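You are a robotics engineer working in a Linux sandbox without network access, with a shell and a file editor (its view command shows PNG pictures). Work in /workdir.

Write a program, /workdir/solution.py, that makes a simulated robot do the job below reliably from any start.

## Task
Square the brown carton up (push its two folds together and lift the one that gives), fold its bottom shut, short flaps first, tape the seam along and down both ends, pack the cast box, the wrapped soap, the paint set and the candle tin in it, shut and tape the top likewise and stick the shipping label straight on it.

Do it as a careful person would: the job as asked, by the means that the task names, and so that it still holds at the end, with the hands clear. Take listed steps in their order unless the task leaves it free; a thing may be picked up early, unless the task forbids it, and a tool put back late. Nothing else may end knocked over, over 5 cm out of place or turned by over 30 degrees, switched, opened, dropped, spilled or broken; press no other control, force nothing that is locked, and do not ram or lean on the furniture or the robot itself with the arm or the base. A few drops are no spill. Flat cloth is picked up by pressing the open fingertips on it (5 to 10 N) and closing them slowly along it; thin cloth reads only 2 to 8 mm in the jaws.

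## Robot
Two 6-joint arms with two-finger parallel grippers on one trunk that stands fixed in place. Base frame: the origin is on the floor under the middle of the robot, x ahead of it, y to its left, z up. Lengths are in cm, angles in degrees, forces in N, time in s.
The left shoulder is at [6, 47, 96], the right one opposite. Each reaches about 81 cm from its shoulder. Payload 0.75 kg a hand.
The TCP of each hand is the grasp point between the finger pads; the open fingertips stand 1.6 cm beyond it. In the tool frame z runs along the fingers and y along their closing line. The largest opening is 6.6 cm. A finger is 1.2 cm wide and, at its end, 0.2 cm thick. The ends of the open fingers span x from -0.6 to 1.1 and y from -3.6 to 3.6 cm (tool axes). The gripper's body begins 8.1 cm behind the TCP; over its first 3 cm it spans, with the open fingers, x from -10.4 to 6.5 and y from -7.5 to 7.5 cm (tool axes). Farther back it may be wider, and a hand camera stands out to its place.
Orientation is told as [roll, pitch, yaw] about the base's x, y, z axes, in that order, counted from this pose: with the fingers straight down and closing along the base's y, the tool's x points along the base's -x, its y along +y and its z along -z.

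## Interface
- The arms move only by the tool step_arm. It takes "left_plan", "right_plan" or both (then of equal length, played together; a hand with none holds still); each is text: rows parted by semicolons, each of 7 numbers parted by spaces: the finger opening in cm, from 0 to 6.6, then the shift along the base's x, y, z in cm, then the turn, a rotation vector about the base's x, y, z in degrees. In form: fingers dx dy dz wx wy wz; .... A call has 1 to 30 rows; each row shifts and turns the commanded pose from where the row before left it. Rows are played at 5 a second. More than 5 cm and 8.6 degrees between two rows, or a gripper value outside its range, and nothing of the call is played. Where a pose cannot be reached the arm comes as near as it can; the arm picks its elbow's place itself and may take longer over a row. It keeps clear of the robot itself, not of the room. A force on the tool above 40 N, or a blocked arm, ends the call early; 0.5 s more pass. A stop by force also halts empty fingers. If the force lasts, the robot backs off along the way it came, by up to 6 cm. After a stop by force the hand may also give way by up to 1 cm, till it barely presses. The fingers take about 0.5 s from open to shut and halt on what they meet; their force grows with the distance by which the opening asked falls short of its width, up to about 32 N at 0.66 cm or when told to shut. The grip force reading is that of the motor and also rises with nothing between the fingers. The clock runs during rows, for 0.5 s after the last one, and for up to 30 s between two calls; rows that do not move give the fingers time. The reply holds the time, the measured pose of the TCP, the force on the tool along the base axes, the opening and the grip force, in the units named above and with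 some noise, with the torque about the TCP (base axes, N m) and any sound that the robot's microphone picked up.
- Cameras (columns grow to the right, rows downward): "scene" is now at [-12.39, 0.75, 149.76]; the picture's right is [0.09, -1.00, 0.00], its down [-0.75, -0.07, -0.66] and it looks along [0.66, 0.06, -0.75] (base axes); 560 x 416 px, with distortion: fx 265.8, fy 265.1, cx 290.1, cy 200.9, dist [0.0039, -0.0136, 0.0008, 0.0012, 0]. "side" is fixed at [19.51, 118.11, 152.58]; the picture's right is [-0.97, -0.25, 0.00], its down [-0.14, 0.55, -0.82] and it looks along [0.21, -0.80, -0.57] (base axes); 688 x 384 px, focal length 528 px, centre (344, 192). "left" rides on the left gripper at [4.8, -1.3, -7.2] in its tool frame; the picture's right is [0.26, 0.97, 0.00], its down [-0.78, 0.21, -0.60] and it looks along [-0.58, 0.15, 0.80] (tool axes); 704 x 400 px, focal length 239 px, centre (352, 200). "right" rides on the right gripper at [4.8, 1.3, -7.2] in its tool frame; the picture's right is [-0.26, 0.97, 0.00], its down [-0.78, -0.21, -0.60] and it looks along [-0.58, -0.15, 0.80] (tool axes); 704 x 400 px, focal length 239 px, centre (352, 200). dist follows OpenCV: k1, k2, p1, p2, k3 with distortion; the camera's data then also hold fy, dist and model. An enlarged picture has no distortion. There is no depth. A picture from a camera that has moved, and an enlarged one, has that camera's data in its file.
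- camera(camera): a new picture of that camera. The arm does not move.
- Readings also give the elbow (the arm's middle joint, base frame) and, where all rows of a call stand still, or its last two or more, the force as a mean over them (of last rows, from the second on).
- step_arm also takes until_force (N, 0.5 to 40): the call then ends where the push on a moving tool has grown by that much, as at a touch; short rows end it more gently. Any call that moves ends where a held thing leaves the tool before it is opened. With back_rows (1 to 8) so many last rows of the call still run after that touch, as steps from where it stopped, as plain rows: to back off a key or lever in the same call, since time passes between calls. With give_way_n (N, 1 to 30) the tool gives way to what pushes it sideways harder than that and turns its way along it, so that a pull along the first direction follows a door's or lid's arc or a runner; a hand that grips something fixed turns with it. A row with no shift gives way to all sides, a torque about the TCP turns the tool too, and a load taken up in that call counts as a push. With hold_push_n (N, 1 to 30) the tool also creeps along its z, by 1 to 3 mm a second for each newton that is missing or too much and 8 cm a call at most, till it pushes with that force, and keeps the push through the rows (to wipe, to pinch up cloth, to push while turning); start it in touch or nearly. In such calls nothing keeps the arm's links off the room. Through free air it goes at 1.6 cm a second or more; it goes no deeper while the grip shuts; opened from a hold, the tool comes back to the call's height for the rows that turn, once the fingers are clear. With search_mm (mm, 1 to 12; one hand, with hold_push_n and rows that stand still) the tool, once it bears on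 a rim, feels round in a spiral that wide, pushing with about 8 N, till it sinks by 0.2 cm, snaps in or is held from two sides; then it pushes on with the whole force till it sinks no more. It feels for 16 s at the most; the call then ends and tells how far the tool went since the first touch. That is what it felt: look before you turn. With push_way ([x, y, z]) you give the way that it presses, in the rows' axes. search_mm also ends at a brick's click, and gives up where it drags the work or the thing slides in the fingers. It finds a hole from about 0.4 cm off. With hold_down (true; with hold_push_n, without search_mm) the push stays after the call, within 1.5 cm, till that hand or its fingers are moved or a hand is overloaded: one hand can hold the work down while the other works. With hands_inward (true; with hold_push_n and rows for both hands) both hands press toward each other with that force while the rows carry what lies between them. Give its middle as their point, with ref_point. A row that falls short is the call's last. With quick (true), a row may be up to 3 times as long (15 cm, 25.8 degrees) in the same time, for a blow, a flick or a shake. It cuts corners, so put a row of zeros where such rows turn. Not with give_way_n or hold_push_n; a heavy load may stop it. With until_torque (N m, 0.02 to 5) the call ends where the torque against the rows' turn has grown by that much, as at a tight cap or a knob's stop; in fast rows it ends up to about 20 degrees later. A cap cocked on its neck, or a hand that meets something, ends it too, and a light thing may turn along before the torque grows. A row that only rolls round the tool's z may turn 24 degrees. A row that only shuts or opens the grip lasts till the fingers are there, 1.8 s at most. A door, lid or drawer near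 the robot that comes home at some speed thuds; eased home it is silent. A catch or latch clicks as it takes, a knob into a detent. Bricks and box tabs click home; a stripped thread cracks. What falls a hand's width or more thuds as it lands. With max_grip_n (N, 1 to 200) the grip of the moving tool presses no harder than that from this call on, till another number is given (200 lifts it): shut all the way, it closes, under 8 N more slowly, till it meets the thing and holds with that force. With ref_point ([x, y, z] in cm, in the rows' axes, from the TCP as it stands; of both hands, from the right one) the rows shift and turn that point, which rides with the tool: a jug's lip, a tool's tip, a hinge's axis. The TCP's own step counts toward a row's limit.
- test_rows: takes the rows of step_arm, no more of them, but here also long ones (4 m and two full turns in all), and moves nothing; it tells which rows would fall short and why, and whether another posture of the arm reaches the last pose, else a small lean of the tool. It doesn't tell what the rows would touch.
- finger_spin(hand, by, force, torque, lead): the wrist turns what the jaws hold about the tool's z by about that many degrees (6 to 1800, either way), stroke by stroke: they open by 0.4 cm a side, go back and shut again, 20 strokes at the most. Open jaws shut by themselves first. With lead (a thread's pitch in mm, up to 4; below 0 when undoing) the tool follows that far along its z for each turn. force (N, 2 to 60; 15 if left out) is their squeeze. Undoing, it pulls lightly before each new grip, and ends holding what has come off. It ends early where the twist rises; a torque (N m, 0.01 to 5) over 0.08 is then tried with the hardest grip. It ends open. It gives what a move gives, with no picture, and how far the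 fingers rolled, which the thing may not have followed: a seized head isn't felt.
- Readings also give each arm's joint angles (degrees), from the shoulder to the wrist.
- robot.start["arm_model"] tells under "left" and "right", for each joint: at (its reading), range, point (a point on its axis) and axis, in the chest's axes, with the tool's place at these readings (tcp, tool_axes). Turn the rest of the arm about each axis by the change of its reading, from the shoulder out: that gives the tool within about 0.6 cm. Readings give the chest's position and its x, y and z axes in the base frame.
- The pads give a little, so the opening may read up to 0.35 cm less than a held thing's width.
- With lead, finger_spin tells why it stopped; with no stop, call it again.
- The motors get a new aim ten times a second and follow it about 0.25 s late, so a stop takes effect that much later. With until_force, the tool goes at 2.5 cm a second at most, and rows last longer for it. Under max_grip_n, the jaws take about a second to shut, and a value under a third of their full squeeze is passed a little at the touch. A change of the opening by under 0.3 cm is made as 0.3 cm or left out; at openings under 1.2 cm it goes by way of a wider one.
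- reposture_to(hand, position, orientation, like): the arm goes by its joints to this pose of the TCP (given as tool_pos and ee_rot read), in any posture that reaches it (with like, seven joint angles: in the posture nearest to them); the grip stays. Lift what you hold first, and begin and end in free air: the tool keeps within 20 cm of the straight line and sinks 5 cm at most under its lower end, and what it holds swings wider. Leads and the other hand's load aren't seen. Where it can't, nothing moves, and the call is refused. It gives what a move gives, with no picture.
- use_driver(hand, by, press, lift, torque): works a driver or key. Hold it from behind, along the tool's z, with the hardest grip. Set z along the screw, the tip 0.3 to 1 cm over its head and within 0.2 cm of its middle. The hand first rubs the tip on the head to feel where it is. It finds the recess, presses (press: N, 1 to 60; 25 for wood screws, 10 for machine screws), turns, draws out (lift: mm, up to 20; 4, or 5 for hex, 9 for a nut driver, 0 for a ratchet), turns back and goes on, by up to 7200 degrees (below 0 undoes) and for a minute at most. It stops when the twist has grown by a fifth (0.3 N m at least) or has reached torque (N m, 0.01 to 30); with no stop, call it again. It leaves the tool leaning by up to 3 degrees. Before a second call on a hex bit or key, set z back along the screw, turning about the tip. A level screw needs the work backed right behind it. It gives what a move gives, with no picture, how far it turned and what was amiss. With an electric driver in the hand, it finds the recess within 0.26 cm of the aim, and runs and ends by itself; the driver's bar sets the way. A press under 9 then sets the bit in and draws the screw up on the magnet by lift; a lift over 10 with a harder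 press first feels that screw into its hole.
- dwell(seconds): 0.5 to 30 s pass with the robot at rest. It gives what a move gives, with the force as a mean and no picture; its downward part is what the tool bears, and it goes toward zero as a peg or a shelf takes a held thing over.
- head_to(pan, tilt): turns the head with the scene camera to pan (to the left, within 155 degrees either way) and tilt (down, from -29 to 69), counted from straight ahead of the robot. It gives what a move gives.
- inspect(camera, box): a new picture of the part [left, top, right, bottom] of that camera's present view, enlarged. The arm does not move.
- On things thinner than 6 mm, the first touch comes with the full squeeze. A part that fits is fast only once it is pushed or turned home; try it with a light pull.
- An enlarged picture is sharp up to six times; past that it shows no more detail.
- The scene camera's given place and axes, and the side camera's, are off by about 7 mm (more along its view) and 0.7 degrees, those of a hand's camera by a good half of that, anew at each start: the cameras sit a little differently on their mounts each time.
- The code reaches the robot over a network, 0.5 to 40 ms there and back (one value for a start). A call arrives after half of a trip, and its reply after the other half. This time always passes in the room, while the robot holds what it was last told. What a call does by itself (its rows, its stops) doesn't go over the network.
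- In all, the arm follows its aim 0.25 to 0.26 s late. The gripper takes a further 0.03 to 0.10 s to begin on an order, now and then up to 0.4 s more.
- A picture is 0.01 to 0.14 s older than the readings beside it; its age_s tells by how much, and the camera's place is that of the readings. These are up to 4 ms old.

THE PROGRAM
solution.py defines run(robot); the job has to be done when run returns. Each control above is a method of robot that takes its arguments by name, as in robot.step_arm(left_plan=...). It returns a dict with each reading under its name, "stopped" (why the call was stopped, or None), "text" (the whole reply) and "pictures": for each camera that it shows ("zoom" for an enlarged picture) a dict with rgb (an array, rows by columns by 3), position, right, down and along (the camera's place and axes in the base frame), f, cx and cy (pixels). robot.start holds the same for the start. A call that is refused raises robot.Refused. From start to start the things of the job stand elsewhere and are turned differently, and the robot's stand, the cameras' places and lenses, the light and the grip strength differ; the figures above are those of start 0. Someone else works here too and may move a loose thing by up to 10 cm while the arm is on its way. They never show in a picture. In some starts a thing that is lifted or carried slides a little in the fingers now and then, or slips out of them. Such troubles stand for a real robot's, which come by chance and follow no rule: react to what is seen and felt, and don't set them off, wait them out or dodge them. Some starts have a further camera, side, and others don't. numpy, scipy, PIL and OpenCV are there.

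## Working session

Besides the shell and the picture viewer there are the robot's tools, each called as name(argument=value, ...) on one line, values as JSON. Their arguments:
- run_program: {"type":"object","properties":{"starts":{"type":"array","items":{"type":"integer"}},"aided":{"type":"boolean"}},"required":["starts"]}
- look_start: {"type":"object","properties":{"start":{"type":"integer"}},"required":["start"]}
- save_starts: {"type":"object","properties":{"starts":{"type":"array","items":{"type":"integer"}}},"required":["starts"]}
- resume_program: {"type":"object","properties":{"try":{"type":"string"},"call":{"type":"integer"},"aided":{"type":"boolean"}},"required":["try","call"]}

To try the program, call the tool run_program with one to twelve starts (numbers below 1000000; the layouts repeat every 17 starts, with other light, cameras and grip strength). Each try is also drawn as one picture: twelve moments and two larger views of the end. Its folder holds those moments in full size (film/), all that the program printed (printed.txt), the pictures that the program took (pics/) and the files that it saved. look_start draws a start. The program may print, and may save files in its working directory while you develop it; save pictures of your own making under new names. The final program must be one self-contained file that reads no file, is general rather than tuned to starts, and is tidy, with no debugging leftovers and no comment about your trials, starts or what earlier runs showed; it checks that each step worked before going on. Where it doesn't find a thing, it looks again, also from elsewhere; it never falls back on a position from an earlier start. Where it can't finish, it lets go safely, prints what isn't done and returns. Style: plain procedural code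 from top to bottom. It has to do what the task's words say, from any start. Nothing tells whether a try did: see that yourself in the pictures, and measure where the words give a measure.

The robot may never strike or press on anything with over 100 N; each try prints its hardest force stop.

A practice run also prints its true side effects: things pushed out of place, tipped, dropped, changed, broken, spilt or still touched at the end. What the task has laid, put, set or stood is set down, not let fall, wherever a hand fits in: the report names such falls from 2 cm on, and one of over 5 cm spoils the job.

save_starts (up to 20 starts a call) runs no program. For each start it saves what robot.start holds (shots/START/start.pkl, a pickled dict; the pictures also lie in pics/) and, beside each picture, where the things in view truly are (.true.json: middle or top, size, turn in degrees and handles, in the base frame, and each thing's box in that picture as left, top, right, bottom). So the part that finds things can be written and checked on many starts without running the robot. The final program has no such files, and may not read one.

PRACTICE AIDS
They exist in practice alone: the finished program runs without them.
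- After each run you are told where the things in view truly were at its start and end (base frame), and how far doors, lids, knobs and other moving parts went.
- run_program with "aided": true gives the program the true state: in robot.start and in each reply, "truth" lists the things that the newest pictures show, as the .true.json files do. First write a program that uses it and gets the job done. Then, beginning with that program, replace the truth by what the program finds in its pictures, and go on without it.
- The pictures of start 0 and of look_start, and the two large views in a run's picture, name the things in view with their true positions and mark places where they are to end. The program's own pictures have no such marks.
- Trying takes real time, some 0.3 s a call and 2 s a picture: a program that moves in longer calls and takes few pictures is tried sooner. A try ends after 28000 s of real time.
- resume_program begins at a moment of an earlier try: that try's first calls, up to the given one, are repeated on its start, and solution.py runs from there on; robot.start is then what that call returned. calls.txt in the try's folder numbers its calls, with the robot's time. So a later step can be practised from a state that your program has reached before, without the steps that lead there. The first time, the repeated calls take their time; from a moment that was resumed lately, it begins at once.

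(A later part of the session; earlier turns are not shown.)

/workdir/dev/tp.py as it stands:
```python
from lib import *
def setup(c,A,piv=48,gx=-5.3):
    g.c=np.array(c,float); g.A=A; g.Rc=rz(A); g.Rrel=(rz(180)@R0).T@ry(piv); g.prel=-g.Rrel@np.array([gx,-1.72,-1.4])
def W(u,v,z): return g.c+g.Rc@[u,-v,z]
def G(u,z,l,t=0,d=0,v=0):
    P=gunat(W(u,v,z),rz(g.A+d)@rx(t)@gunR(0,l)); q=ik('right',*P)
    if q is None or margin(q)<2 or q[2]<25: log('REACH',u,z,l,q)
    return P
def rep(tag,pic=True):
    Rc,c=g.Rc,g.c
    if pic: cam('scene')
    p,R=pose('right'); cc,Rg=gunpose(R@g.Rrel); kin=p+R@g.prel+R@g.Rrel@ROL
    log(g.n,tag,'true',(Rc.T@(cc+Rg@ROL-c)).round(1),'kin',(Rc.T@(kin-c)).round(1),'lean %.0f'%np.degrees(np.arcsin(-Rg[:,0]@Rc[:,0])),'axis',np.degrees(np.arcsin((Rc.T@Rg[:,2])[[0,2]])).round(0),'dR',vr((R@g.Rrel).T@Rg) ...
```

```bash
cd /workdir/runs; for r in 012 013 020 021 023 025; do echo "=========== $r"; cat ${r}_start11/solution.py; echo "--- log"; cat ${r}_start11/log.txt | cut -c1-200 | head -50; done
```

```text
=========== 012
import sys; sys.path.insert(0,'/workdir/dev')
from lib import *
def run(robot):
    init(robot)
    try: main()
    finally: save()
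def main():
    c,a,Rc=frame0(); W=lambda x,y,z: c+Rc@[x,y,z]
    RL=lean(a-90,39); RR=lean(a+90,47); X=0.6
    go(left=at(W(X,13,12),RL),right=at(W(X,-28,12),RR))
    go(left=at(W(X,13,2),RL),right=at(W(X,-28,2),RR)); st('a')
    C=W(0,-3,6)
    for h in H:
        touch(h,[0,0,-4],14); st('dn',[h])
    cam('scene')
    zl=tip('left')[2]-74; zr=tip('right')[2]-74
    go(left=at(W(X,10.4,zl-0.4),RL),right=at(W(X,-25.1,zr-0.3),RR),cm=0.3); st('in'); carton()
    def arc(t,r): return at(W(X,-11.3-r*np.cos(np.radians(t)),zr-0.3+r*np.sin(np.radians(t))),RR)
    t0=0
    for T in (20,70,85,90,95,100,105,115):
        go(right=[arc(t,13.7) for t in range(t0+5,T+1,5)],cm=0.7); st('arc%d'%T,H if T>85 else ['right']); carton(); t0=T
        if T in (90,115): look('',C); cam('scene')
--- log
  2 a        l tip [36.1 19.6 76.1] err [-0.3  0.3  0.1] F [-5.  1.  3.] w 6.61
  2 a        r tip [ 39.  -21.7  77.3] err [-0.2 -0.1  1.3] F [1. 0. 2.] w 6.61
   ! 3 stopped in row 9 (left hand): the force on the tool changed by as much as was asked; the comman 
  3 dn       l tip [36.2 19.6 74.4] err [0. 0. 0.] F [-2.  2.  4.] w 6.58
   ! 4 stopped in row 13 (right hand): the force on the tool changed by as much as was asked; the comm 
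  4 dn       r tip [ 38.8 -21.7  74.5] err [0. 0. 0.] F [-3. -1.  6.] w 6.58
  6 in       l tip [36.6 17.3 74.3] err [0.  0.6 0.3] F [-7. 15. 14.] w 6.61
  6 in       r tip [ 39.4 -19.3  74.4] err [ 0.3 -0.6  0.2] F [-2. -9.  3.] w 6.58
  6          lbf=0 rbf=-0 ftf=0 ktf=0 ltf=0 rtf=-0 kw=178 lw=2 rw=2 | body ([36.8, 6.5, 74.2], -86.0, 0)
  7 arc20    r tip [ 39.5 -19.3  77.3] err [ 0.5 -1.5 -1.6] F [  3. -13.  -4.] w 6.58
  7          lbf=0 rbf=-0 ftf=0 ktf=0 ltf=0 rtf=-0 kw=178 lw=2 rw=2 | body ([36.8, 6.5, 75.1], -86.0, 5)
  8 arc70    r tip [ 39.5 -10.1  88. ] err [ 1.  -0.5  0.9] F [-2. -8.  9.] w 6.54
  8          lbf=0 rbf=-0 ftf=0 ktf=0 ltf=0 rtf=-0 kw=109 lw=71 rw=71 | body ([36.8, 6.0, 74.2], -87.0, 0)
  9 arc85    r tip [39.  -6.4 88.8] err [ 0.8 -0.3  0.9] F [-2. -6.  8.] w 6.58
  9          lbf=0 rbf=-0 ftf=0 ktf=0 ltf=0 rtf=-0 kw=93 lw=87 rw=87 | body ([36.7, 5.7, 74.2], -87.0, 0)
 10 arc90    l tip [36.7 17.1 74.4] err [0.2 0.3 0.4] F [-2.  6.  6.] w 6.58
 10 arc90    r tip [38.8 -5.1 88.8] err [ 0.7 -0.2  0.9] F [-4. -6.  7.] w 6.58
 10          lbf=0 rbf=-0 ftf=0 ktf=0 ltf=0 rtf=-0 kw=88 lw=92 rw=92 | body ([36.7, 5.6, 74.2], -88.0, 0)
 12          lbf=0 rbf=-0 ftf=0 ktf=0 ltf=0 rtf=-0 kw=88 lw=92 rw=92 | body ([36.7, 5.6, 74.2], -88.0, 0)
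 14 arc95    l tip [36.7 17.  74.4] err [0.2 0.3 0.4] F [-2.  5.  5.] w 6.58
 14 arc95    r tip [38.7 -3.8 88.7] err [ 0.7 -0.1  0.8] F [-4. -5.  6.] w 6.58
 14          lbf=0 rbf=-0 ftf=0 ktf=0 ltf=0 rtf=-0 kw=82 lw=98 rw=98 | body ([36.7, 5.4, 74.2], -88.0, 0)
 15 arc100   l tip [36.7 16.9 74.4] err [0.1 0.2 0.4] F [-2.  4.  5.] w 6.61
 15 arc100   r tip [38.5 -2.7 88.5] err [ 0.6 -0.2  0.8] F [-3. -4.  6.] w 6.58
 15          lbf=0 rbf=-0 ftf=0 ktf=0 ltf=0 rtf=-0 kw=77 lw=103 rw=103 | body ([36.7, 5.3, 74.2], -89.0, 0)
 16 arc105   l tip [36.8 17.  74.4] err [0.2 0.2 0.4] F [-3.  7.  7.] w 6.61
 16 arc105   r tip [38.4 -1.7 88.2] err [ 0.6 -0.3  0.7] F [-7. -9.  8.] w 6.61
 16          lbf=0 rbf=-0 ftf=0 ktf=0 ltf=0 rtf=-0 kw=73 lw=107 rw=107 | body ([36.6, 5.2, 74.2], -89.0, 0)
 17 arc115   l tip [37.2 17.4 74.5] err [0.7 0.7 0.4] F [-2. 14.  8.] w 6.61
 17 arc115   r tip [38.5  0.4 87.3] err [ 0.8 -0.5  0.6] F [ -6. -12.   9.] w 6.61
 17          lbf=0 rbf=-0 ftf=0 ktf=0 ltf=0 rtf=-0 kw=64 lw=116 rw=116 | body ([36.7, 5.2, 74.2], -89.0, 0)
 19          lbf=0 rbf=-0 ftf=0 ktf=0 ltf=0 rtf=-0 kw=64 lw=116 rw=116 | body ([36.7, 5.2, 74.2], -89.0, 0)
=========== 013
import sys; sys.path.insert(0,'/workdir/dev')
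from lib import *
def run(robot):
    init(robot,('012_start11',20))
    try: main()
    finally: save()
def main():
    RR=g.cmd['right'][1]; X=38.0; C=[36,8,80]
    def arc(t,r): return at([X,-5.7-r*np.cos(np.radians(t)),74.2+r*np.sin(np.radians(t))],RR)
    go(right=arc(115,13.3),cm=0.3); st('p'); carton()
    go(left=[(g.cmd['left'][0]+[0,3,1],None),(g.cmd['left'][0]+[0,10,7],None),(g.cmd['left'][0]+[0,15,20],None)],cm=1); st('loff',['right']); carton()
    for T in (125,135,145,155):
        go(right=[arc(t,13.5) for t in (T-5,T)],cm=0.7); st('arc%d'%T,['right']); carton()
    look('',C); cam('scene')
    for T in (145,135,125,115,105,95,85):
        go(right=[arc(t,15.2) for t in (T+5,T)],cm=0.7); st('arc%d'%T,['right']); carton()
    by('right',[0,-6,2],cm=0.7); carton(); call('dwell',seconds=10); carton()
    look('',C); cam('scene')
--- log
 21 p        l tip [37.2 17.3 74.5] err [0.7 0.6 0.4] F [-1. 10.  8.] w 6.61
 21 p        r tip [38.5  0.4 87.2] err [0.4 0.5 0.9] F [1. 1. 8.] w 6.61
 21          lbf=0 rbf=-0 ftf=0 ktf=0 ltf=0 rtf=-0 kw=64 lw=116 rw=116 | body ([36.7, 5.2, 74.2], -89.0, 0)
 22 loff     r tip [38.4  0.1 86.5] err [0.4 0.2 0.3] F [ 1. -0.  3.] w 6.61
 22          fbf=0 kbf=0 rbf=-0 ftf=0 ktf=0 rtf=-0 kw=64 lw=116 rw=116 | body ([36.7, 5.2, 74.2], -88.0, 0)
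 23 arc125   r tip [38.3  1.7 85.2] err [ 0.3 -0.3 -0.1] F [-4. -6.  2.] w 6.61
 23          fbf=0 kbf=0 rbf=-0 ftf=0 ktf=0 rtf=-0 kw=55 lw=125 rw=125 | body ([36.7, 5.3, 74.2], -88.0, 0)
 24 arc135   r tip [38.3  3.5 83.6] err [ 0.3 -0.3 -0.1] F [-6. -6.  3.] w 6.61
 24          fbf=0 kbf=0 rbf=-0 ftf=0 ktf=0 rtf=-0 kw=46 lw=134 rw=134 | body ([36.7, 5.3, 74.2], -88.0, 0)
 25 arc145   r tip [38.8  5.4 83.5] err [ 0.8 -0.   1.5] F [ -6. -10.  14.] w 6.61
 25          fbf=0 kbf=0 rbf=-0 ftf=0 ktf=0 rtf=0 kw=45 lw=135 rw=135 | body ([37.2, 7.1, 74.2], -88.0, 0)
 26 arc155   r tip [39.2  6.9 83.5] err [1.2 0.3 3.6] F [ -6. -15.  24.] w 6.61
 26          fbf=0 kbf=-0 rbf=-0 ftf=0 ktf=0 rtf=0 kw=45 lw=135 rw=135 | body ([37.6, 8.7, 74.2], -88.0, 0)
 29          fbf=0 kbf=-0 rbf=-0 ftf=0 ktf=0 rtf=0 kw=45 lw=135 rw=135 | body ([37.6, 8.7, 74.2], -88.0, 0)
 31 arc145   r tip [39.1  7.  83.2] err [1.1 0.2 0.2] F [8. 5. 7.] w 6.58
 31          fbf=0 kbf=-0 rbf=-0 ftf=0 ktf=0 rtf=0 kw=45 lw=135 rw=135 | body ([37.7, 9.0, 74.2], -88.0, 0)
 32 arc135   r tip [38.2  4.9 82.6] err [ 0.2 -0.1 -2.3] F [ 6.  7. -2.] w 6.61
 32          fbf=0 kbf=-0 rbf=0 ftf=0 ktf=0 rtf=0 kw=50 lw=130 rw=130 | body ([37.7, 9.1, 74.2], -88.0, 0)
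 33 arc125   r tip [38.2  2.9 84.3] err [ 0.2 -0.1 -2.3] F [ 6.  7. -3.] w 6.61
 33          fbf=0 kbf=-0 rbf=0 ftf=0 ktf=0 rtf=0 kw=65 lw=115 rw=115 | body ([37.6, 9.4, 74.2], -89.0, 0)
 34 arc115   r tip [38.3  0.7 85.9] err [ 0.3  0.  -2. ] F [ 6.  7. -2.] w 6.61
 34          kbf=-0 rbf=0 ftf=0 ktf=0 ltf=-0 rtf=0 kw=77 lw=103 rw=103 | body ([37.6, 9.4, 74.2], -89.0, 0)
 35 arc105   r tip [38.4 -1.8 86.9] err [ 0.4  0.  -1.9] F [ 6.  6. -2.] w 6.61
 35          kbf=-0 lbf=1 rbf=0 ktf=0 ltf=-0 rtf=0 kw=88 lw=92 rw=92 | body ([37.6, 9.4, 74.2], -89.0, 0)
 36 arc95    r tip [38.4 -4.3 87.6] err [ 0.4  0.1 -1.7] F [ 6.  6. -3.] w 6.61
 36          kbf=-0 lbf=1 rbf=0 ktf=0 ltf=-0 rtf=0 kw=90 lw=90 rw=90 | body ([37.6, 9.4, 74.2], -89.0, 0)
 37 arc85    r tip [38.3 -6.9 87.8] err [ 0.3  0.1 -1.6] F [ 6.  5. -3.] w 6.61
 37          kbf=-0 lbf=1 rbf=0 ktf=0 ltf=-0 rtf=0 kw=90 lw=90 rw=90 | body ([37.6, 9.4, 74.2], -89.0, 0)
 38          kbf=-0 lbf=1 rbf=0 ktf=0 ltf=-0 rtf=0 kw=90 lw=90 rw=90 | body ([37.6, 9.4, 74.2], -89.0, 0)
 39          kbf=-0 lbf=1 rbf=0 ktf=0 ltf=-0 rtf=0 kw=90 lw=90 rw=90 | body ([37.6, 9.4, 74.2], -89.0, 0)
 41          kbf=-0 lbf=1 rbf=0 ktf=0 ltf=-0 rtf=0 kw=90 lw=90 rw=90 | body ([37.6, 9.4, 74.2], -89.0, 0)
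=========== 020
import sys; sys.path.insert(0,'/workdir/dev')
from lib import *
def run(robot):
    init(robot,('013_start11',42))
    try: main()
    finally: save()
def hands(P,a,el,d=11.1):
    R=lean(a,el); return dict(left=at(P+rz(a)@[0,d,0],R),right=at(P+rz(a)@[0,-d,0],R))
def main():
    C=np.array([37.6,9.2,81.85]); a=1; e0=36
    P=C+rz(a)@[-9.2,0,1.8]; back=-lean(a,e0)[:,2]
    go(left=([30,32,102],None),right=([30,-12,102],None),widths=dict(left=3.5,right=3.5))
    go(**hands(P+back*5+[0,0,10],a,e0)); go(**hands(P+back*5,a,e0))
    go(**hands(P,a,e0),cm=1); st('b')
    play({h:[g.cmd[h]]*2 for h in H},dict(left=0,right=0),max_grip_n=12)
    P1=np.array([35,0,97.5])
    W=[hands(P+(P1-P)*t+[0,0,7*np.sin(np.pi*t**0.8)],a,e0+88*t) for t in np.linspace(0.05,1,20)]
    push(**{h:[w[h] for w in W] for h in H},cm=1.5,deg=4); st('t',full=True); cam('scene'); carton()
    push(**hands(P1-[0,0,2.2],a,e0+88),cm=0.5); st('dn'); carton()
    play({h:[g.cmd[h]]*2 for h in H},dict(left=3,right=3),max_grip_n=200)
    go(**hands(P1+[0,0,4],a,100),cm=1); look('e',P1-[0,0,9])
    c,yaw=cframe()
    Rc=rz(yaw+90); G=c+Rc@[-7.65,0,0]; G[2]=95.5
    go(left=([30,35,108],lean(0,70)),right=[(g.cmd['right'][0]+[0,0,3],None),at(G+[0,0,8],lean(yaw+90-90,90))]); st('pre',full=True)
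    go(right=at(G,lean(yaw,90)),cm=1); grip('right',0,2); st('g',['right']); cam('scene'); carton()
    c1=np.array([39,-8,0.]); W=[]
    for t in np.linspace(0.05,1,20):
        A=yaw+90+t*(75-yaw-90); p=c+(c1-c)*t+rz(A)@[-7.65,0,0]; p[2]=95.6; W.append(at(p,lean(A-90,90)))
    push(right=W,cm=1,deg=4); st('yaw',['right'],1); carton()
    grip('right',3,2); by('right',[0,0,6]); look('y',[39,-8,88]); cframe()
--- log
 46 b        l tip [28.2 20.1 83.7] err [ 0.  -0.1  0. ] F [-2.  3.  3.] w 3.5
 46 b        r tip [28.5 -2.  83.6] err [-0.1  0.  -0.1] F [-1. -6.  2.] w 3.5
 49 t        l tip [35.1 11.1 96.8] err [ 0.3 -0.  -0.7] F [-9.  9. -3.] w 0.35 rerr [1.5 0.2 1.3] T [ 0.08 -0.08 -0.07] q [ 41.  43.  46.  24. 116.  50.]
 49 t        r tip [ 35.5 -10.9  97.3] err [ 0.3  0.1 -0.2] F [-10. -11.  -4.] w 0.32 rerr [-1.2  0.1 -2. ] T [-0.07 -0.26  0.05] q [ 41.  45.  41.  24. 119.  49.]
 50          fbf=0 kbf=-0 lbf=3 rbf=4 ltf=-0 rtf=0 kw=92 lw=88 rw=88 | body ([26.7, 0.2, 87.5], -88.0, 87)
 51 dn       l tip [34.9 11.2 95.2] err [ 0.1  0.1 -0.1] F [ 5. -1. 16.] w 0.38
 51 dn       r tip [ 35.3 -10.9  95.8] err [0.1 0.1 0.5] F [11.  5. 12.] w 0.32
 51          fbf=0 kbf=-0 lbf=4 rbf=3 ltf=-0 rtf=0 kw=93 lw=87 rw=87 | body ([26.0, 0.4, 86.3], -89.0, 90)
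 56 e        fbf=0 kbf=-1 lbf=1 rbf=1 ltf=-0 rtf=0 kw=93 lw=87 rw=87 | body ([26.2, 0.6, 86.4], -89.0, 90)
   frame [33.85  0.73 86.4 ] -89.0 90
 57 pre      l tip [ 30.2  35.  107.4] err [-0.1  0.   1. ] F [ 2. -3.  3.] w 2.97 rerr [-1.  -1.1  0. ] T [0.04 0.17 0.03] q [ 35. -29. 114. -11.  77.  36.]
 57 pre      r tip [ 26.2   0.7 103.9] err [-0.   0.1  0.4] F [ -4. -11.  -5.] w 3.01 rerr [-2.9 -1.3  0.7] T [ 0.11 -0.03  0.03] q [ 68.  42.  27.  -2. 114. 155.]
 59 g        r tip [26.2  0.2 94.9] err [ 0.  -0.4 -0.6] F [ 4. 11.  1.] w 0.24
 60          fbf=1 kbf=-1 lbf=1 rbf=1 ftf=1 rtf=0 kw=92 lw=88 rw=88 | body ([25.9, 0.6, 86.4], -91.0, 90)
 61 yaw      r tip [ 36.9 -15.7  95.7] err [-0.1 -0.3  0.1] F [-6. -4. -2.] w 0.24 rerr [-0.5  2.  -1. ] T [ 0.01 -0.1   0.02] q [45. 19. 81.  1. 82. 60.]
 61          fbf=-2 kbf=-1 lbf=1 rbf=1 ftf=1 rtf=0 kw=93 lw=87 rw=87 | body ([36.2, -15.4, 87.2], -19.0, 91)
 65 y        fbf=-1 kbf=-1 lbf=1 rbf=1 ftf=1 rtf=0 kw=93 lw=87 rw=87 | body ([35.7, -15.4, 86.4], -20.0, 90)
   frame [38.32 -8.21 86.4 ] -20.0 90
=========== 021
import sys; sys.path.insert(0,'/workdir/dev')
from lib import *
def run(robot):
    init(robot,('020_start11',65))
    try: main()
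    finally: save()
def main():
    c=np.array([38.4,-8.3,0]); A=160; Rc=rz(A); W=lambda u,v,z:c+Rc@[u,v,z]
    RL=rv(Rc[:,1]*12)@lean(A+90,76); RR=rv(Rc[:,1]*-4)@lean(A-90,76)
    def hands(t,r,dz=0):
        u=11.1-r*np.sin(np.radians(t)); z=90.9+r*np.cos(np.radians(t))+dz
        return dict(left=at(W(u,1.5,z),RL),right=at(W(-u,-1.5,z),RR))
    go(**hands(-30,6,6),widths=dict(left=0,right=0)); go(**hands(-30,6),cm=1); st('pre',full=True); cam('scene'); carton()
    t0=-30
    for T in (0,30,60,90,110,130,140):
        P=[hands(t,5.5 if t<60 else 5.5-(t-60)/80) for t in range(t0+10,T+1,10)]; t0=T
        push(**{h:[p[h] for p in P] for h in H},cm=0.7); st('t%d'%T); carton()
        if T in (60,130): look('f',W(0,0,92),16); cam('scene')
    go(**hands(90,4.5,11),cm=1); st('up'); look('e',W(0,0,92),16); cframe()
--- log
   ?? no ik right [ 52.22 -11.89 103.71]
   ! 66  ['right hand out of reach, approached as far as the arm can: row 18 (row 18: the arm is stretched; short by 0.5 cm and 2.0 degrees)']
 67 pre      l tip [24.6 -4.6 96. ] err [-0.   0.3 -0.1] F [ 0. -2.  3.] w 0.0 rerr [0.6 0.7 0.1] T [0.2  0.   0.01] q [ 70.  26.  70.   0.  66. -41.]
 67 pre      r tip [ 51.8 -12.   95.2] err [-0.3 -0.3 -0.9] F [12.  8.  3.] w 0.0 rerr [-0.6  1.5  0.2] T [-0.08  0.1  -0.03] q [ 33.  44.  41.  12.  88. -36.]
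 68          fbf=-1 kbf=-1 lbf=1 rbf=1 ltf=-0 rtf=0 kw=93 lw=87 rw=87 | body ([35.7, -15.4, 86.4], -20.0, 90)
 69 t0       l tip [27.1 -5.8 96.2] err [-0.3  0.1 -0.2] F [-6. 10. -4.] w 0.0
 69 t0       r tip [ 49.1 -11.   95.3] err [-0.2 -0.3 -1.1] F [14.  8.  2.] w 0.0
 69          fbf=-1 kbf=-1 lbf=7 rbf=7 ltf=-0 rtf=0 kw=93 lw=87 rw=87 | body ([34.8, -15.2, 86.4], -20.0, 90)
 70 t30      l tip [29.1 -7.1 95.5] err [-0.9 -0.2 -0.1] F [-9. 10.  0.] w 0.0
 70 t30      r tip [ 47.2 -10.6  95.1] err [ 0.4 -0.8 -0.6] F [15.  6.  2.] w 0.0
 70          fbf=-1 kbf=-1 lbf=33 rbf=21 ltf=-0 rtf=0 kw=89 lw=91 rw=91 | body ([35.1, -15.6, 86.4], -19.0, 90)
 71 t60      l tip [31.1 -7.6 93.7] err [-0.8 -0.   0. ] F [-7.  8.  1.] w 0.0
 71 t60      r tip [45.1 -9.8 93.6] err [ 0.2 -0.8 -0.1] F [12.  5.  5.] w 0.0
 71          fbf=-1 kbf=-1 lbf=62 rbf=54 ltf=-0 rtf=0 kw=88 lw=92 rw=92 | body ([35.1, -15.5, 86.4], -19.0, 90)
 74 f        fbf=-1 kbf=-1 lbf=62 rbf=54 ltf=-0 rtf=0 kw=88 lw=92 rw=92 | body ([35.1, -15.5, 86.4], -19.0, 90)
 76 t90      l tip [31.9 -7.6 91.3] err [-0.4  0.1  0.4] F [ 1. -4.  7.] w 0.0
 76 t90      r tip [44.3 -9.4 91.2] err [-0.2 -0.5  0.3] F [4. 1. 6.] w 0.0
 76          fbf=-1 kbf=-1 lbf=88 rbf=86 ltf=-0 rtf=0 kw=88 lw=92 rw=92 | body ([35.1, -15.4, 86.4], -19.0, 90)
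 77 t110     l tip [31.6 -7.2 89.1] err [-0.1  0.2 -0.1] F [  6. -10.   3.] w 0.0
 77 t110     r tip [44.5 -9.3 89.7] err [-0.6 -0.2  0.4] F [1. 2. 6.] w 0.0
 77          fbf=-1 kbf=-1 lbf=110 rbf=107 ltf=-0 rtf=0 kw=88 lw=92 rw=92 | body ([35.1, -15.2, 86.4], -19.0, 90)
 78 t130     l tip [30.9 -6.7 87.6] err [ 0.1  0.4 -0.4] F [  7. -11.   2.] w 0.0
 78 t130     r tip [45.1 -9.4 88.2] err [-0.9  0.1  0.3] F [-9. -4.  3.] w 0.0
 78          fbf=-1 kbf=-1 lbf=128 rbf=129 ltf=-0 rtf=0 kw=88 lw=92 rw=92 | body ([35.2, -15.1, 86.4], -20.0, 90)
 80 f        fbf=-1 kbf=-1 lbf=129 rbf=129 ltf=-0 rtf=0 kw=88 lw=92 rw=92 | body ([35.2, -15.1, 86.4], -20.0, 90)
 82 t140     l tip [30.4 -6.4 87. ] err [ 0.2  0.5 -0.5] F [  7. -11.   1.] w 0.0
 82 t140     r tip [45.7 -9.6 87.6] err [-0.9  0.1  0.1] F [-10.  -5.   2.] w 0.0
 82          fbf=-1 kbf=-1 lbf=137 rbf=140 ltf=-0 rtf=0 kw=88 lw=92 rw=92 | body ([35.2, -15.1, 86.4], -20.0, 90)
 83 up       l tip [ 31.5  -8.1 102.1] err [-0.2 -0.6  0.2] F [-6. 11. -4.] w 0.0
 83 up       r tip [ 45.8  -9.2 101.6] err [ 0.7 -0.1 -0.3] F [-9. -7. -5.] w 0.0
 85 e        fbf=-1 kbf=-1 lbf=72 rbf=73 ltf=-0 rtf=0 kw=90 lw=90 rw=90 | body ([35.0, -15.2, 86.4], -20.0, 90)
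   frame [37.62 -8.01 86.4 ] -20.0 90
=========== 023
import sys; sys.path.insert(0,'/workdir/dev')
from lib import *
def run(robot):
    init(robot,('021_start11',85))
    try: main()
    finally: save()
def main():
    c=np.array([38.2,-8.1,0]); A=160; Rc=rz(A); W=lambda u,v,z:c+Rc@[u,v,z]
    RL=lean(A+90,76); RR=lean(A-90,76)
    def hands(u,z): return dict(left=at(W(u,1.5,z),RL),right=at(W(-u,-1.5,z),RR))
    go(**hands(9.5,97),widths=dict(left=6.6,right=6.6)); cam('scene'); carton()
    go(**hands(9.0,90),cm=1); st('a'); carton()
    go(**hands(9.0,87.5),cm=1); st('b'); carton()
    for w,u in ((4.5,9.5),(3,10.2),(2,10.6),(1,10.7)):
        push(**hands(u,87.5),widths=dict(left=w,right=w),max_grip_n=20); call('dwell',seconds=0.5); st('w'); carton()
    look('f',W(0,0,92),16)
    def release():
        push(**hands(9,87.5),widths=dict(left=6.6,right=6.6),cm=0.5); go(**hands(9,96),cm=1.5); cam('scene'); carton('rel')
    release(); call('dwell',seconds=10); carton('10s')
    go(**hands(9.0,87.5),cm=1); push(**hands(10.7,87.5),widths=dict(left=1,right=1),cm=0.5); carton(); call('dwell',seconds=10); carton(); release()
    look('e',W(0,0,92),16); cframe()
--- log
 87          fbf=-1 kbf=-1 lbf=72 rbf=73 ltf=-0 rtf=0 kw=90 lw=90 rw=90 | body ([35.0, -15.2, 86.4], -20.0, 90)
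 88 a        l tip [29.  -6.1 90.1] err [-0.2  0.3  0.1] F [ 2. -5.  4.] w 6.54
 88 a        r tip [47.  -9.8 90.7] err [-0.2 -0.1  0.7] F [2. 2. 4.] w 6.61
 88          fbf=-1 kbf=-1 lbf=99 rbf=92 ltf=-0 rtf=0 kw=90 lw=90 rw=90 | body ([35.0, -15.2, 86.4], -20.0, 90)
 89 b        l tip [29.1 -6.5 88.4] err [-0.1 -0.1  0.9] F [ 2. -1.  4.] w 6.54
 89 b        r tip [47.2 -9.9 87.6] err [ 0.1 -0.2  0.1] F [2. 2. 5.] w 6.61
 89          fbf=-1 kbf=-1 lbf=113 rbf=124 ltf=-0 rtf=0 kw=90 lw=90 rw=90 | body ([35.0, -15.2, 86.4], -20.0, 90)
 91 w        l tip [28.8 -6.3 87.4] err [-0.   0.  -0.1] F [ 2. -3. -0.] w 4.34
 91 w        r tip [47.4 -9.9 87.3] err [-0.2  0.1 -0.2] F [-9. -5.  1.] w 4.51
 91          fbf=-1 kbf=-1 lbf=130 rbf=132 ltf=-0 rtf=0 kw=91 lw=89 rw=89 | body ([35.1, -15.2, 86.4], -20.0, 90)
 93 w        l tip [28.2 -6.1 87.8] err [ 0.1 -0.1  0.3] F [ 6. -9.  2.] w 3.01
 93 w        r tip [ 48.3 -10.   87.5] err [-0.   0.2 -0. ] F [-8. -5.  0.] w 2.87
 93          fbf=-1 kbf=-1 lbf=142 rbf=142 ltf=-0 rtf=0 kw=92 lw=88 rw=88 | body ([35.4, -15.2, 86.4], -20.0, 90)
   ! 94 stopped in row 1 (right hand): the held thing left the tool; the commanded pose  
 95 w        l tip [27.9 -6.  87.8] err [0. 0. 0.] F [ 1. -1.  0.] w 1.99
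 95 w        r tip [ 48.6 -10.1  87.4] err [0. 0. 0.] F [2. 2. 2.] w 1.85
 95          fbf=-1 kbf=-1 lbf=150 rbf=155 ltf=-0 rtf=0 kw=91 lw=89 rw=89 | body ([35.4, -15.2, 86.4], -20.0, 90)
   ! 96 stopped in row 1 (right hand): the held thing left the tool; the commanded pose  
 97 w        l tip [27.4 -5.9 87.7] err [-0.  0. -0.] F [ 3. -3.  2.] w 1.05
 97 w        r tip [ 48.8 -10.3  87.5] err [-0.   0.1  0. ] F [-1. -0.  2.] w 1.29
 97          fbf=-1 kbf=-1 lbf=167 rbf=164 ltf=-0 rtf=0 kw=90 lw=90 rw=90 | body ([35.4, -15.3, 86.4], -20.0, 90)
100 f        fbf=-1 kbf=-1 lbf=167 rbf=164 ltf=-0 rtf=0 kw=90 lw=90 rw=90 | body ([35.4, -15.3, 86.4], -20.0, 90)
103 rel      fbf=-1 kbf=-1 lbf=96 rbf=97 ltf=-0 rtf=0 kw=90 lw=90 rw=90 | body ([35.4, -15.3, 86.4], -21.0, 90)
104 10s      fbf=-1 kbf=-1 lbf=96 rbf=97 ltf=-0 rtf=0 kw=90 lw=90 rw=90 | body ([35.4, -15.3, 86.4], -21.0, 90)
106          fbf=-1 kbf=-1 lbf=152 rbf=145 ltf=-0 rtf=0 kw=94 lw=86 rw=86 | body ([34.6, -14.8, 86.4], -22.0, 90)
107          fbf=-1 kbf=-1 lbf=170 rbf=168 ltf=-0 rtf=0 kw=90 lw=90 rw=90 | body ([35.1, -15.3, 86.5], -22.0, 90)
110 rel      fbf=-1 kbf=-1 lbf=102 rbf=101 ltf=-0 rtf=0 kw=90 lw=90 rw=90 | body ([35.1, -15.3, 86.4], -22.0, 90)
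112 e        fbf=-1 kbf=-1 lbf=102 rbf=101 ltf=-0 rtf=0 kw=90 lw=90 rw=90 | body ([35.1, -15.3, 86.4], -22.0, 90)
   frame [37.97 -8.21 86.4 ] -22.0 90
=========== 025
import sys; sys.path.insert(0,'/workdir/dev')
from lib import *
def run(robot):
    init(robot,('023_start11',112))
    try: main()
    finally: save()
def main():
    c=np.array([38.2,-8.3,0]); A=158; Rc=rz(A); W=lambda u,v,z:c+Rc@[u,-v,z]   # v to the left
    RL=lean(A+90,45); RR=lean(A-90,45); Z=91.2
    def arc(t,r=6.0):
        s,k=np.sin(np.radians(t)),np.cos(np.radians(t)); o=0.2+0.85*abs(np.sin(np.radians(t-45)))
        return 7.65-r*s+o*k, Z+r*k+o*s
    def hands(t):
        v,z=arc(t); return dict(left=at(W(0,v,z),RL),right=at(W(0,-v,z),RR))
    go(left=at(W(9,1.5,101),g.cmd['left'][1]),right=at(W(-9,-1.5,101),g.cmd['right'][1]))
    go(left=[at(W(5,6,104),lean(A+90,60)),at(W(0,13,104),RL)],right=[at(W(-5,-6,104),lean(A-90,60)),at(W(0,-13,104),RR)],widths=dict(left=6.6,right=6.6))
    go(**hands(-25),cm=1.5,max_grip_n=200); st('pre'); cam('scene'); carton()
    t0=-25
    for T in (15,45,75,95,105):
        P=[hands(t) for t in range(t0+10,T+1,10)]; t0=T
        push(**{h:[p[h] for p in P] for h in H},cm=0.7); st('t%d'%T); carton()
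    look('f',W(0,0,92),16)
    by('right',[0,0,-0.3]); st('pr'); carton()
    push(left=[hands(t)['left'] for t in range(90,-1,-10)],cm=1); st('off'); cam('scene'); carton(); cframe()
    RH=lean(A+180,55); w=3.2
    go(left=[at(W(2,12,102),RL),at(W(7.5,7,102),RH)],widths=dict(left=w))
    def hold(t):
        v,z=arc(t); return at(W(7.5,v-w/2,z),RH)
    go(left=hold(10),cm=1); st('h',['left'],1); cam('scene'); carton()
    t0=10
    for T in (50,80,100,110):
        push(left=[hold(t) for t in range(t0+10,T+1,10)],cm=0.7); t0=T; st('t%d'%T); carton()
    look('h',W(0,0,92),16)
    go(right=at(W(0,-8,Z+7),RR),cm=1); st('off'); look('e',W(0,0,92),16); cframe()
--- log
115 pre      l tip [42.   2.2 96.2] err [-0.4  0.3  0. ] F [2. 0. 2.] w 6.61
115 pre      r tip [ 33.6 -18.7  96.3] err [-0.4 -0.1  0. ] F [2. 1. 4.] w 6.58
116          fbf=-1 kbf=-1 lbf=102 rbf=101 ftf=0 ktf=1 kw=90 lw=90 rw=90 | body ([35.1, -15.3, 86.4], -22.0, 90)
117 t15      l tip [40.8 -1.6 97.1] err [ 0.1  0.5 -0. ] F [-6.  9. -0.] w 6.61
117 t15      r tip [ 35.3 -14.7  97. ] err [-0.4 -0.2 -0.2] F [-6. -7. -1.] w 6.58
117          fbf=9 kbf=8 lbf=102 rbf=101 ftf=0 ktf=1 kw=90 lw=90 rw=90 | body ([35.1, -15.2, 86.4], -22.0, 90)
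118 t45      l tip [40.1 -4.3 96. ] err [0.5 0.7 0.4] F [-4. 11.  2.] w 6.58
118 t45      r tip [ 36.5 -11.8  95.6] err [-0.3 -0.2 -0. ] F [-6. -8.  4.] w 6.58
118          fbf=39 kbf=33 lbf=102 rbf=101 ftf=0 ktf=1 kw=90 lw=90 rw=90 | body ([35.1, -15.2, 86.4], -22.0, 90)
119 t75      l tip [39.3 -6.  94. ] err [0.3 0.5 0.7] F [ 5. -0.  8.] w 6.58
119 t75      r tip [ 37.1 -10.1  93.7] err [-0.3  0.   0.3] F [-6. -7.  6.] w 6.58
119          fbf=65 kbf=58 lbf=102 rbf=101 ftf=-0 ktf=2 kw=90 lw=90 rw=90 | body ([35.1, -15.1, 86.4], -22.0, 90)
120 t95      l tip [38.9 -6.6 92.3] err [0.1 0.2 0.7] F [ 4. -1.  7.] w 6.58
120 t95      r tip [37.3 -9.7 92. ] err [-0.3  0.1  0.5] F [2. 1. 7.] w 6.58
120          fbf=86 kbf=78 lbf=102 rbf=101 ftf=0 ktf=2 kw=90 lw=90 rw=90 | body ([35.2, -15.1, 86.4], -22.0, 90)
121 t105     l tip [38.7 -6.7 91.3] err [-0.1  0.1  0.7] F [ 2. -2.  7.] w 6.61
121 t105     r tip [37.4 -9.5 91.6] err [-0.2  0.3  1. ] F [ 2.  1. 11.] w 6.58
121          fbf=91 kbf=88 lbf=102 rbf=101 ftf=0 ktf=2 kw=90 lw=90 rw=90 | body ([35.2, -15.2, 86.4], -22.0, 90)
124 f        fbf=91 kbf=88 lbf=102 rbf=101 ftf=0 ktf=2 kw=90 lw=90 rw=90 | body ([35.2, -15.2, 86.4], -22.0, 90)
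125 pr       l tip [38.5 -6.7 91.2] err [-0.3  0.1  0.7] F [ 2. -1.  6.] w 6.61
125 pr       r tip [37.5 -9.5 91.6] err [-0.1  0.3  1.3] F [ 1.  0. 12.] w 6.58
125          fbf=91 kbf=89 lbf=102 rbf=101 ftf=0 ktf=2 kw=90 lw=90 rw=90 | body ([35.2, -15.2, 86.4], -22.0, 90)
126 off      l tip [41.2 -0.4 96.4] err [-0.2  0.  -0.8] F [ 8. -7.  0.] w 6.61
126 off      r tip [37.5 -9.5 91.6] err [-0.1  0.3  1.3] F [ 1.  2. 16.] w 6.58
127          fbf=91 kbf=46 lbf=102 rbf=102 ftf=2 rtf=0 kw=90 lw=90 rw=90 | body ([35.1, -15.3, 86.4], -22.0, 90)
   frame [37.97 -8.21 86.4 ] -22.0 90
129 h        l tip [33.3  0.1 97.2] err [-0.1  0.3 -0.1] F [ 1. -1.  3.] w 3.18 rerr [ 0.8 -0.1  0.6] T [0.13 0.07 0.1 ] q [ 70.  21.  82. -31.  57.  61.]
130          fbf=91 kbf=46 lbf=102 rbf=102 ftf=2 rtf=0 kw=90 lw=90 rw=90 | body ([35.1, -15.3, 86.4], -22.0, 90)
131 t50      l tip [32.  -3.7 95.3] err [0.1 0.3 0. ] F [-3. 10. -0.] w 3.22
131 t50      r tip [37.5 -9.5 91.6] err [-0.1  0.2  1.3] F [ 1.  1. 16.] w 6.58
131          fbf=91 kbf=51 lbf=102 rbf=102 ftf=2 rtf=0 kw=90 lw=90 rw=90 | body ([35.1, -15.4, 86.4], -22.0, 90)
132 t80      l tip [31.6 -4.9 93.3] err [0.2 0.4 0.4] F [-1.  8.  3.] w 3.22
132 t80      r tip [37.5 -9.5 91.6] err [-0.1  0.2  1.3] F [ 0.  0. 15.] w 6.58
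132          fbf=91 kbf=76 lbf=102 rbf=102 ftf=3 ltf=-0 kw=90 lw=90 rw=90 | body ([35.0, -15.4, 86.4], -22.0, 90)
133 t100     l tip [31.4 -5.3 92. ] err [0.1 0.2 0.9] F [-0. -1. 11.] w 3.22
133 t100     r tip [37.5 -9.5 91.6] err [-0.1  0.2  1.3] F [ 2.  1. 13.] w 6.58
133          fbf=91 kbf=91 lbf=102 rbf=102 ftf=4 ltf=-0 kw=90 lw=90 rw=90 | body ([35.0, -15.7, 86.4], -22.0, 90)
134 t110     l tip [31.3 -5.4 92. ] err [0.  0.  1.9] F [-3. -0. 17.] w 3.22
134 t110     r tip [37.5 -9.6 91.5] err [-0.1  0.2  1.2] F [ 1. -0. 13.] w 6.58
134          fbf=91 kbf=91 lbf=105 rbf=105 ftf=6 ltf=-0 kw=90 lw=90 rw=90 | body ([34.9, -15.8, 86.4], -22.0, 90)
136 h        fbf=91 kbf=91 lbf=106 rbf=106 ftf=6 ltf=-0 kw=90 lw=90 rw=90 | body ([34.9, -15.8, 86.4], -22.0, 90)
137 off      l tip [31.3 -5.4 92. ] err [0.  0.  1.9] F [-3.  2. 20.] w 3.22
137 off      r tip [ 35.1 -16.1  96.6] err [-0.1 -0.3 -1.5] F [ 5.  3. -1.] w 6.58
139 e        fbf=90 kbf=91 lbf=107 rbf=108 ktf=-4 ltf=-0 kw=90 lw=90 rw=90 | body ([34.9, -15.8, 86.4], -22.0, 90)
   frame [37.77 -8.71 86.4 ] -22.0 90
```

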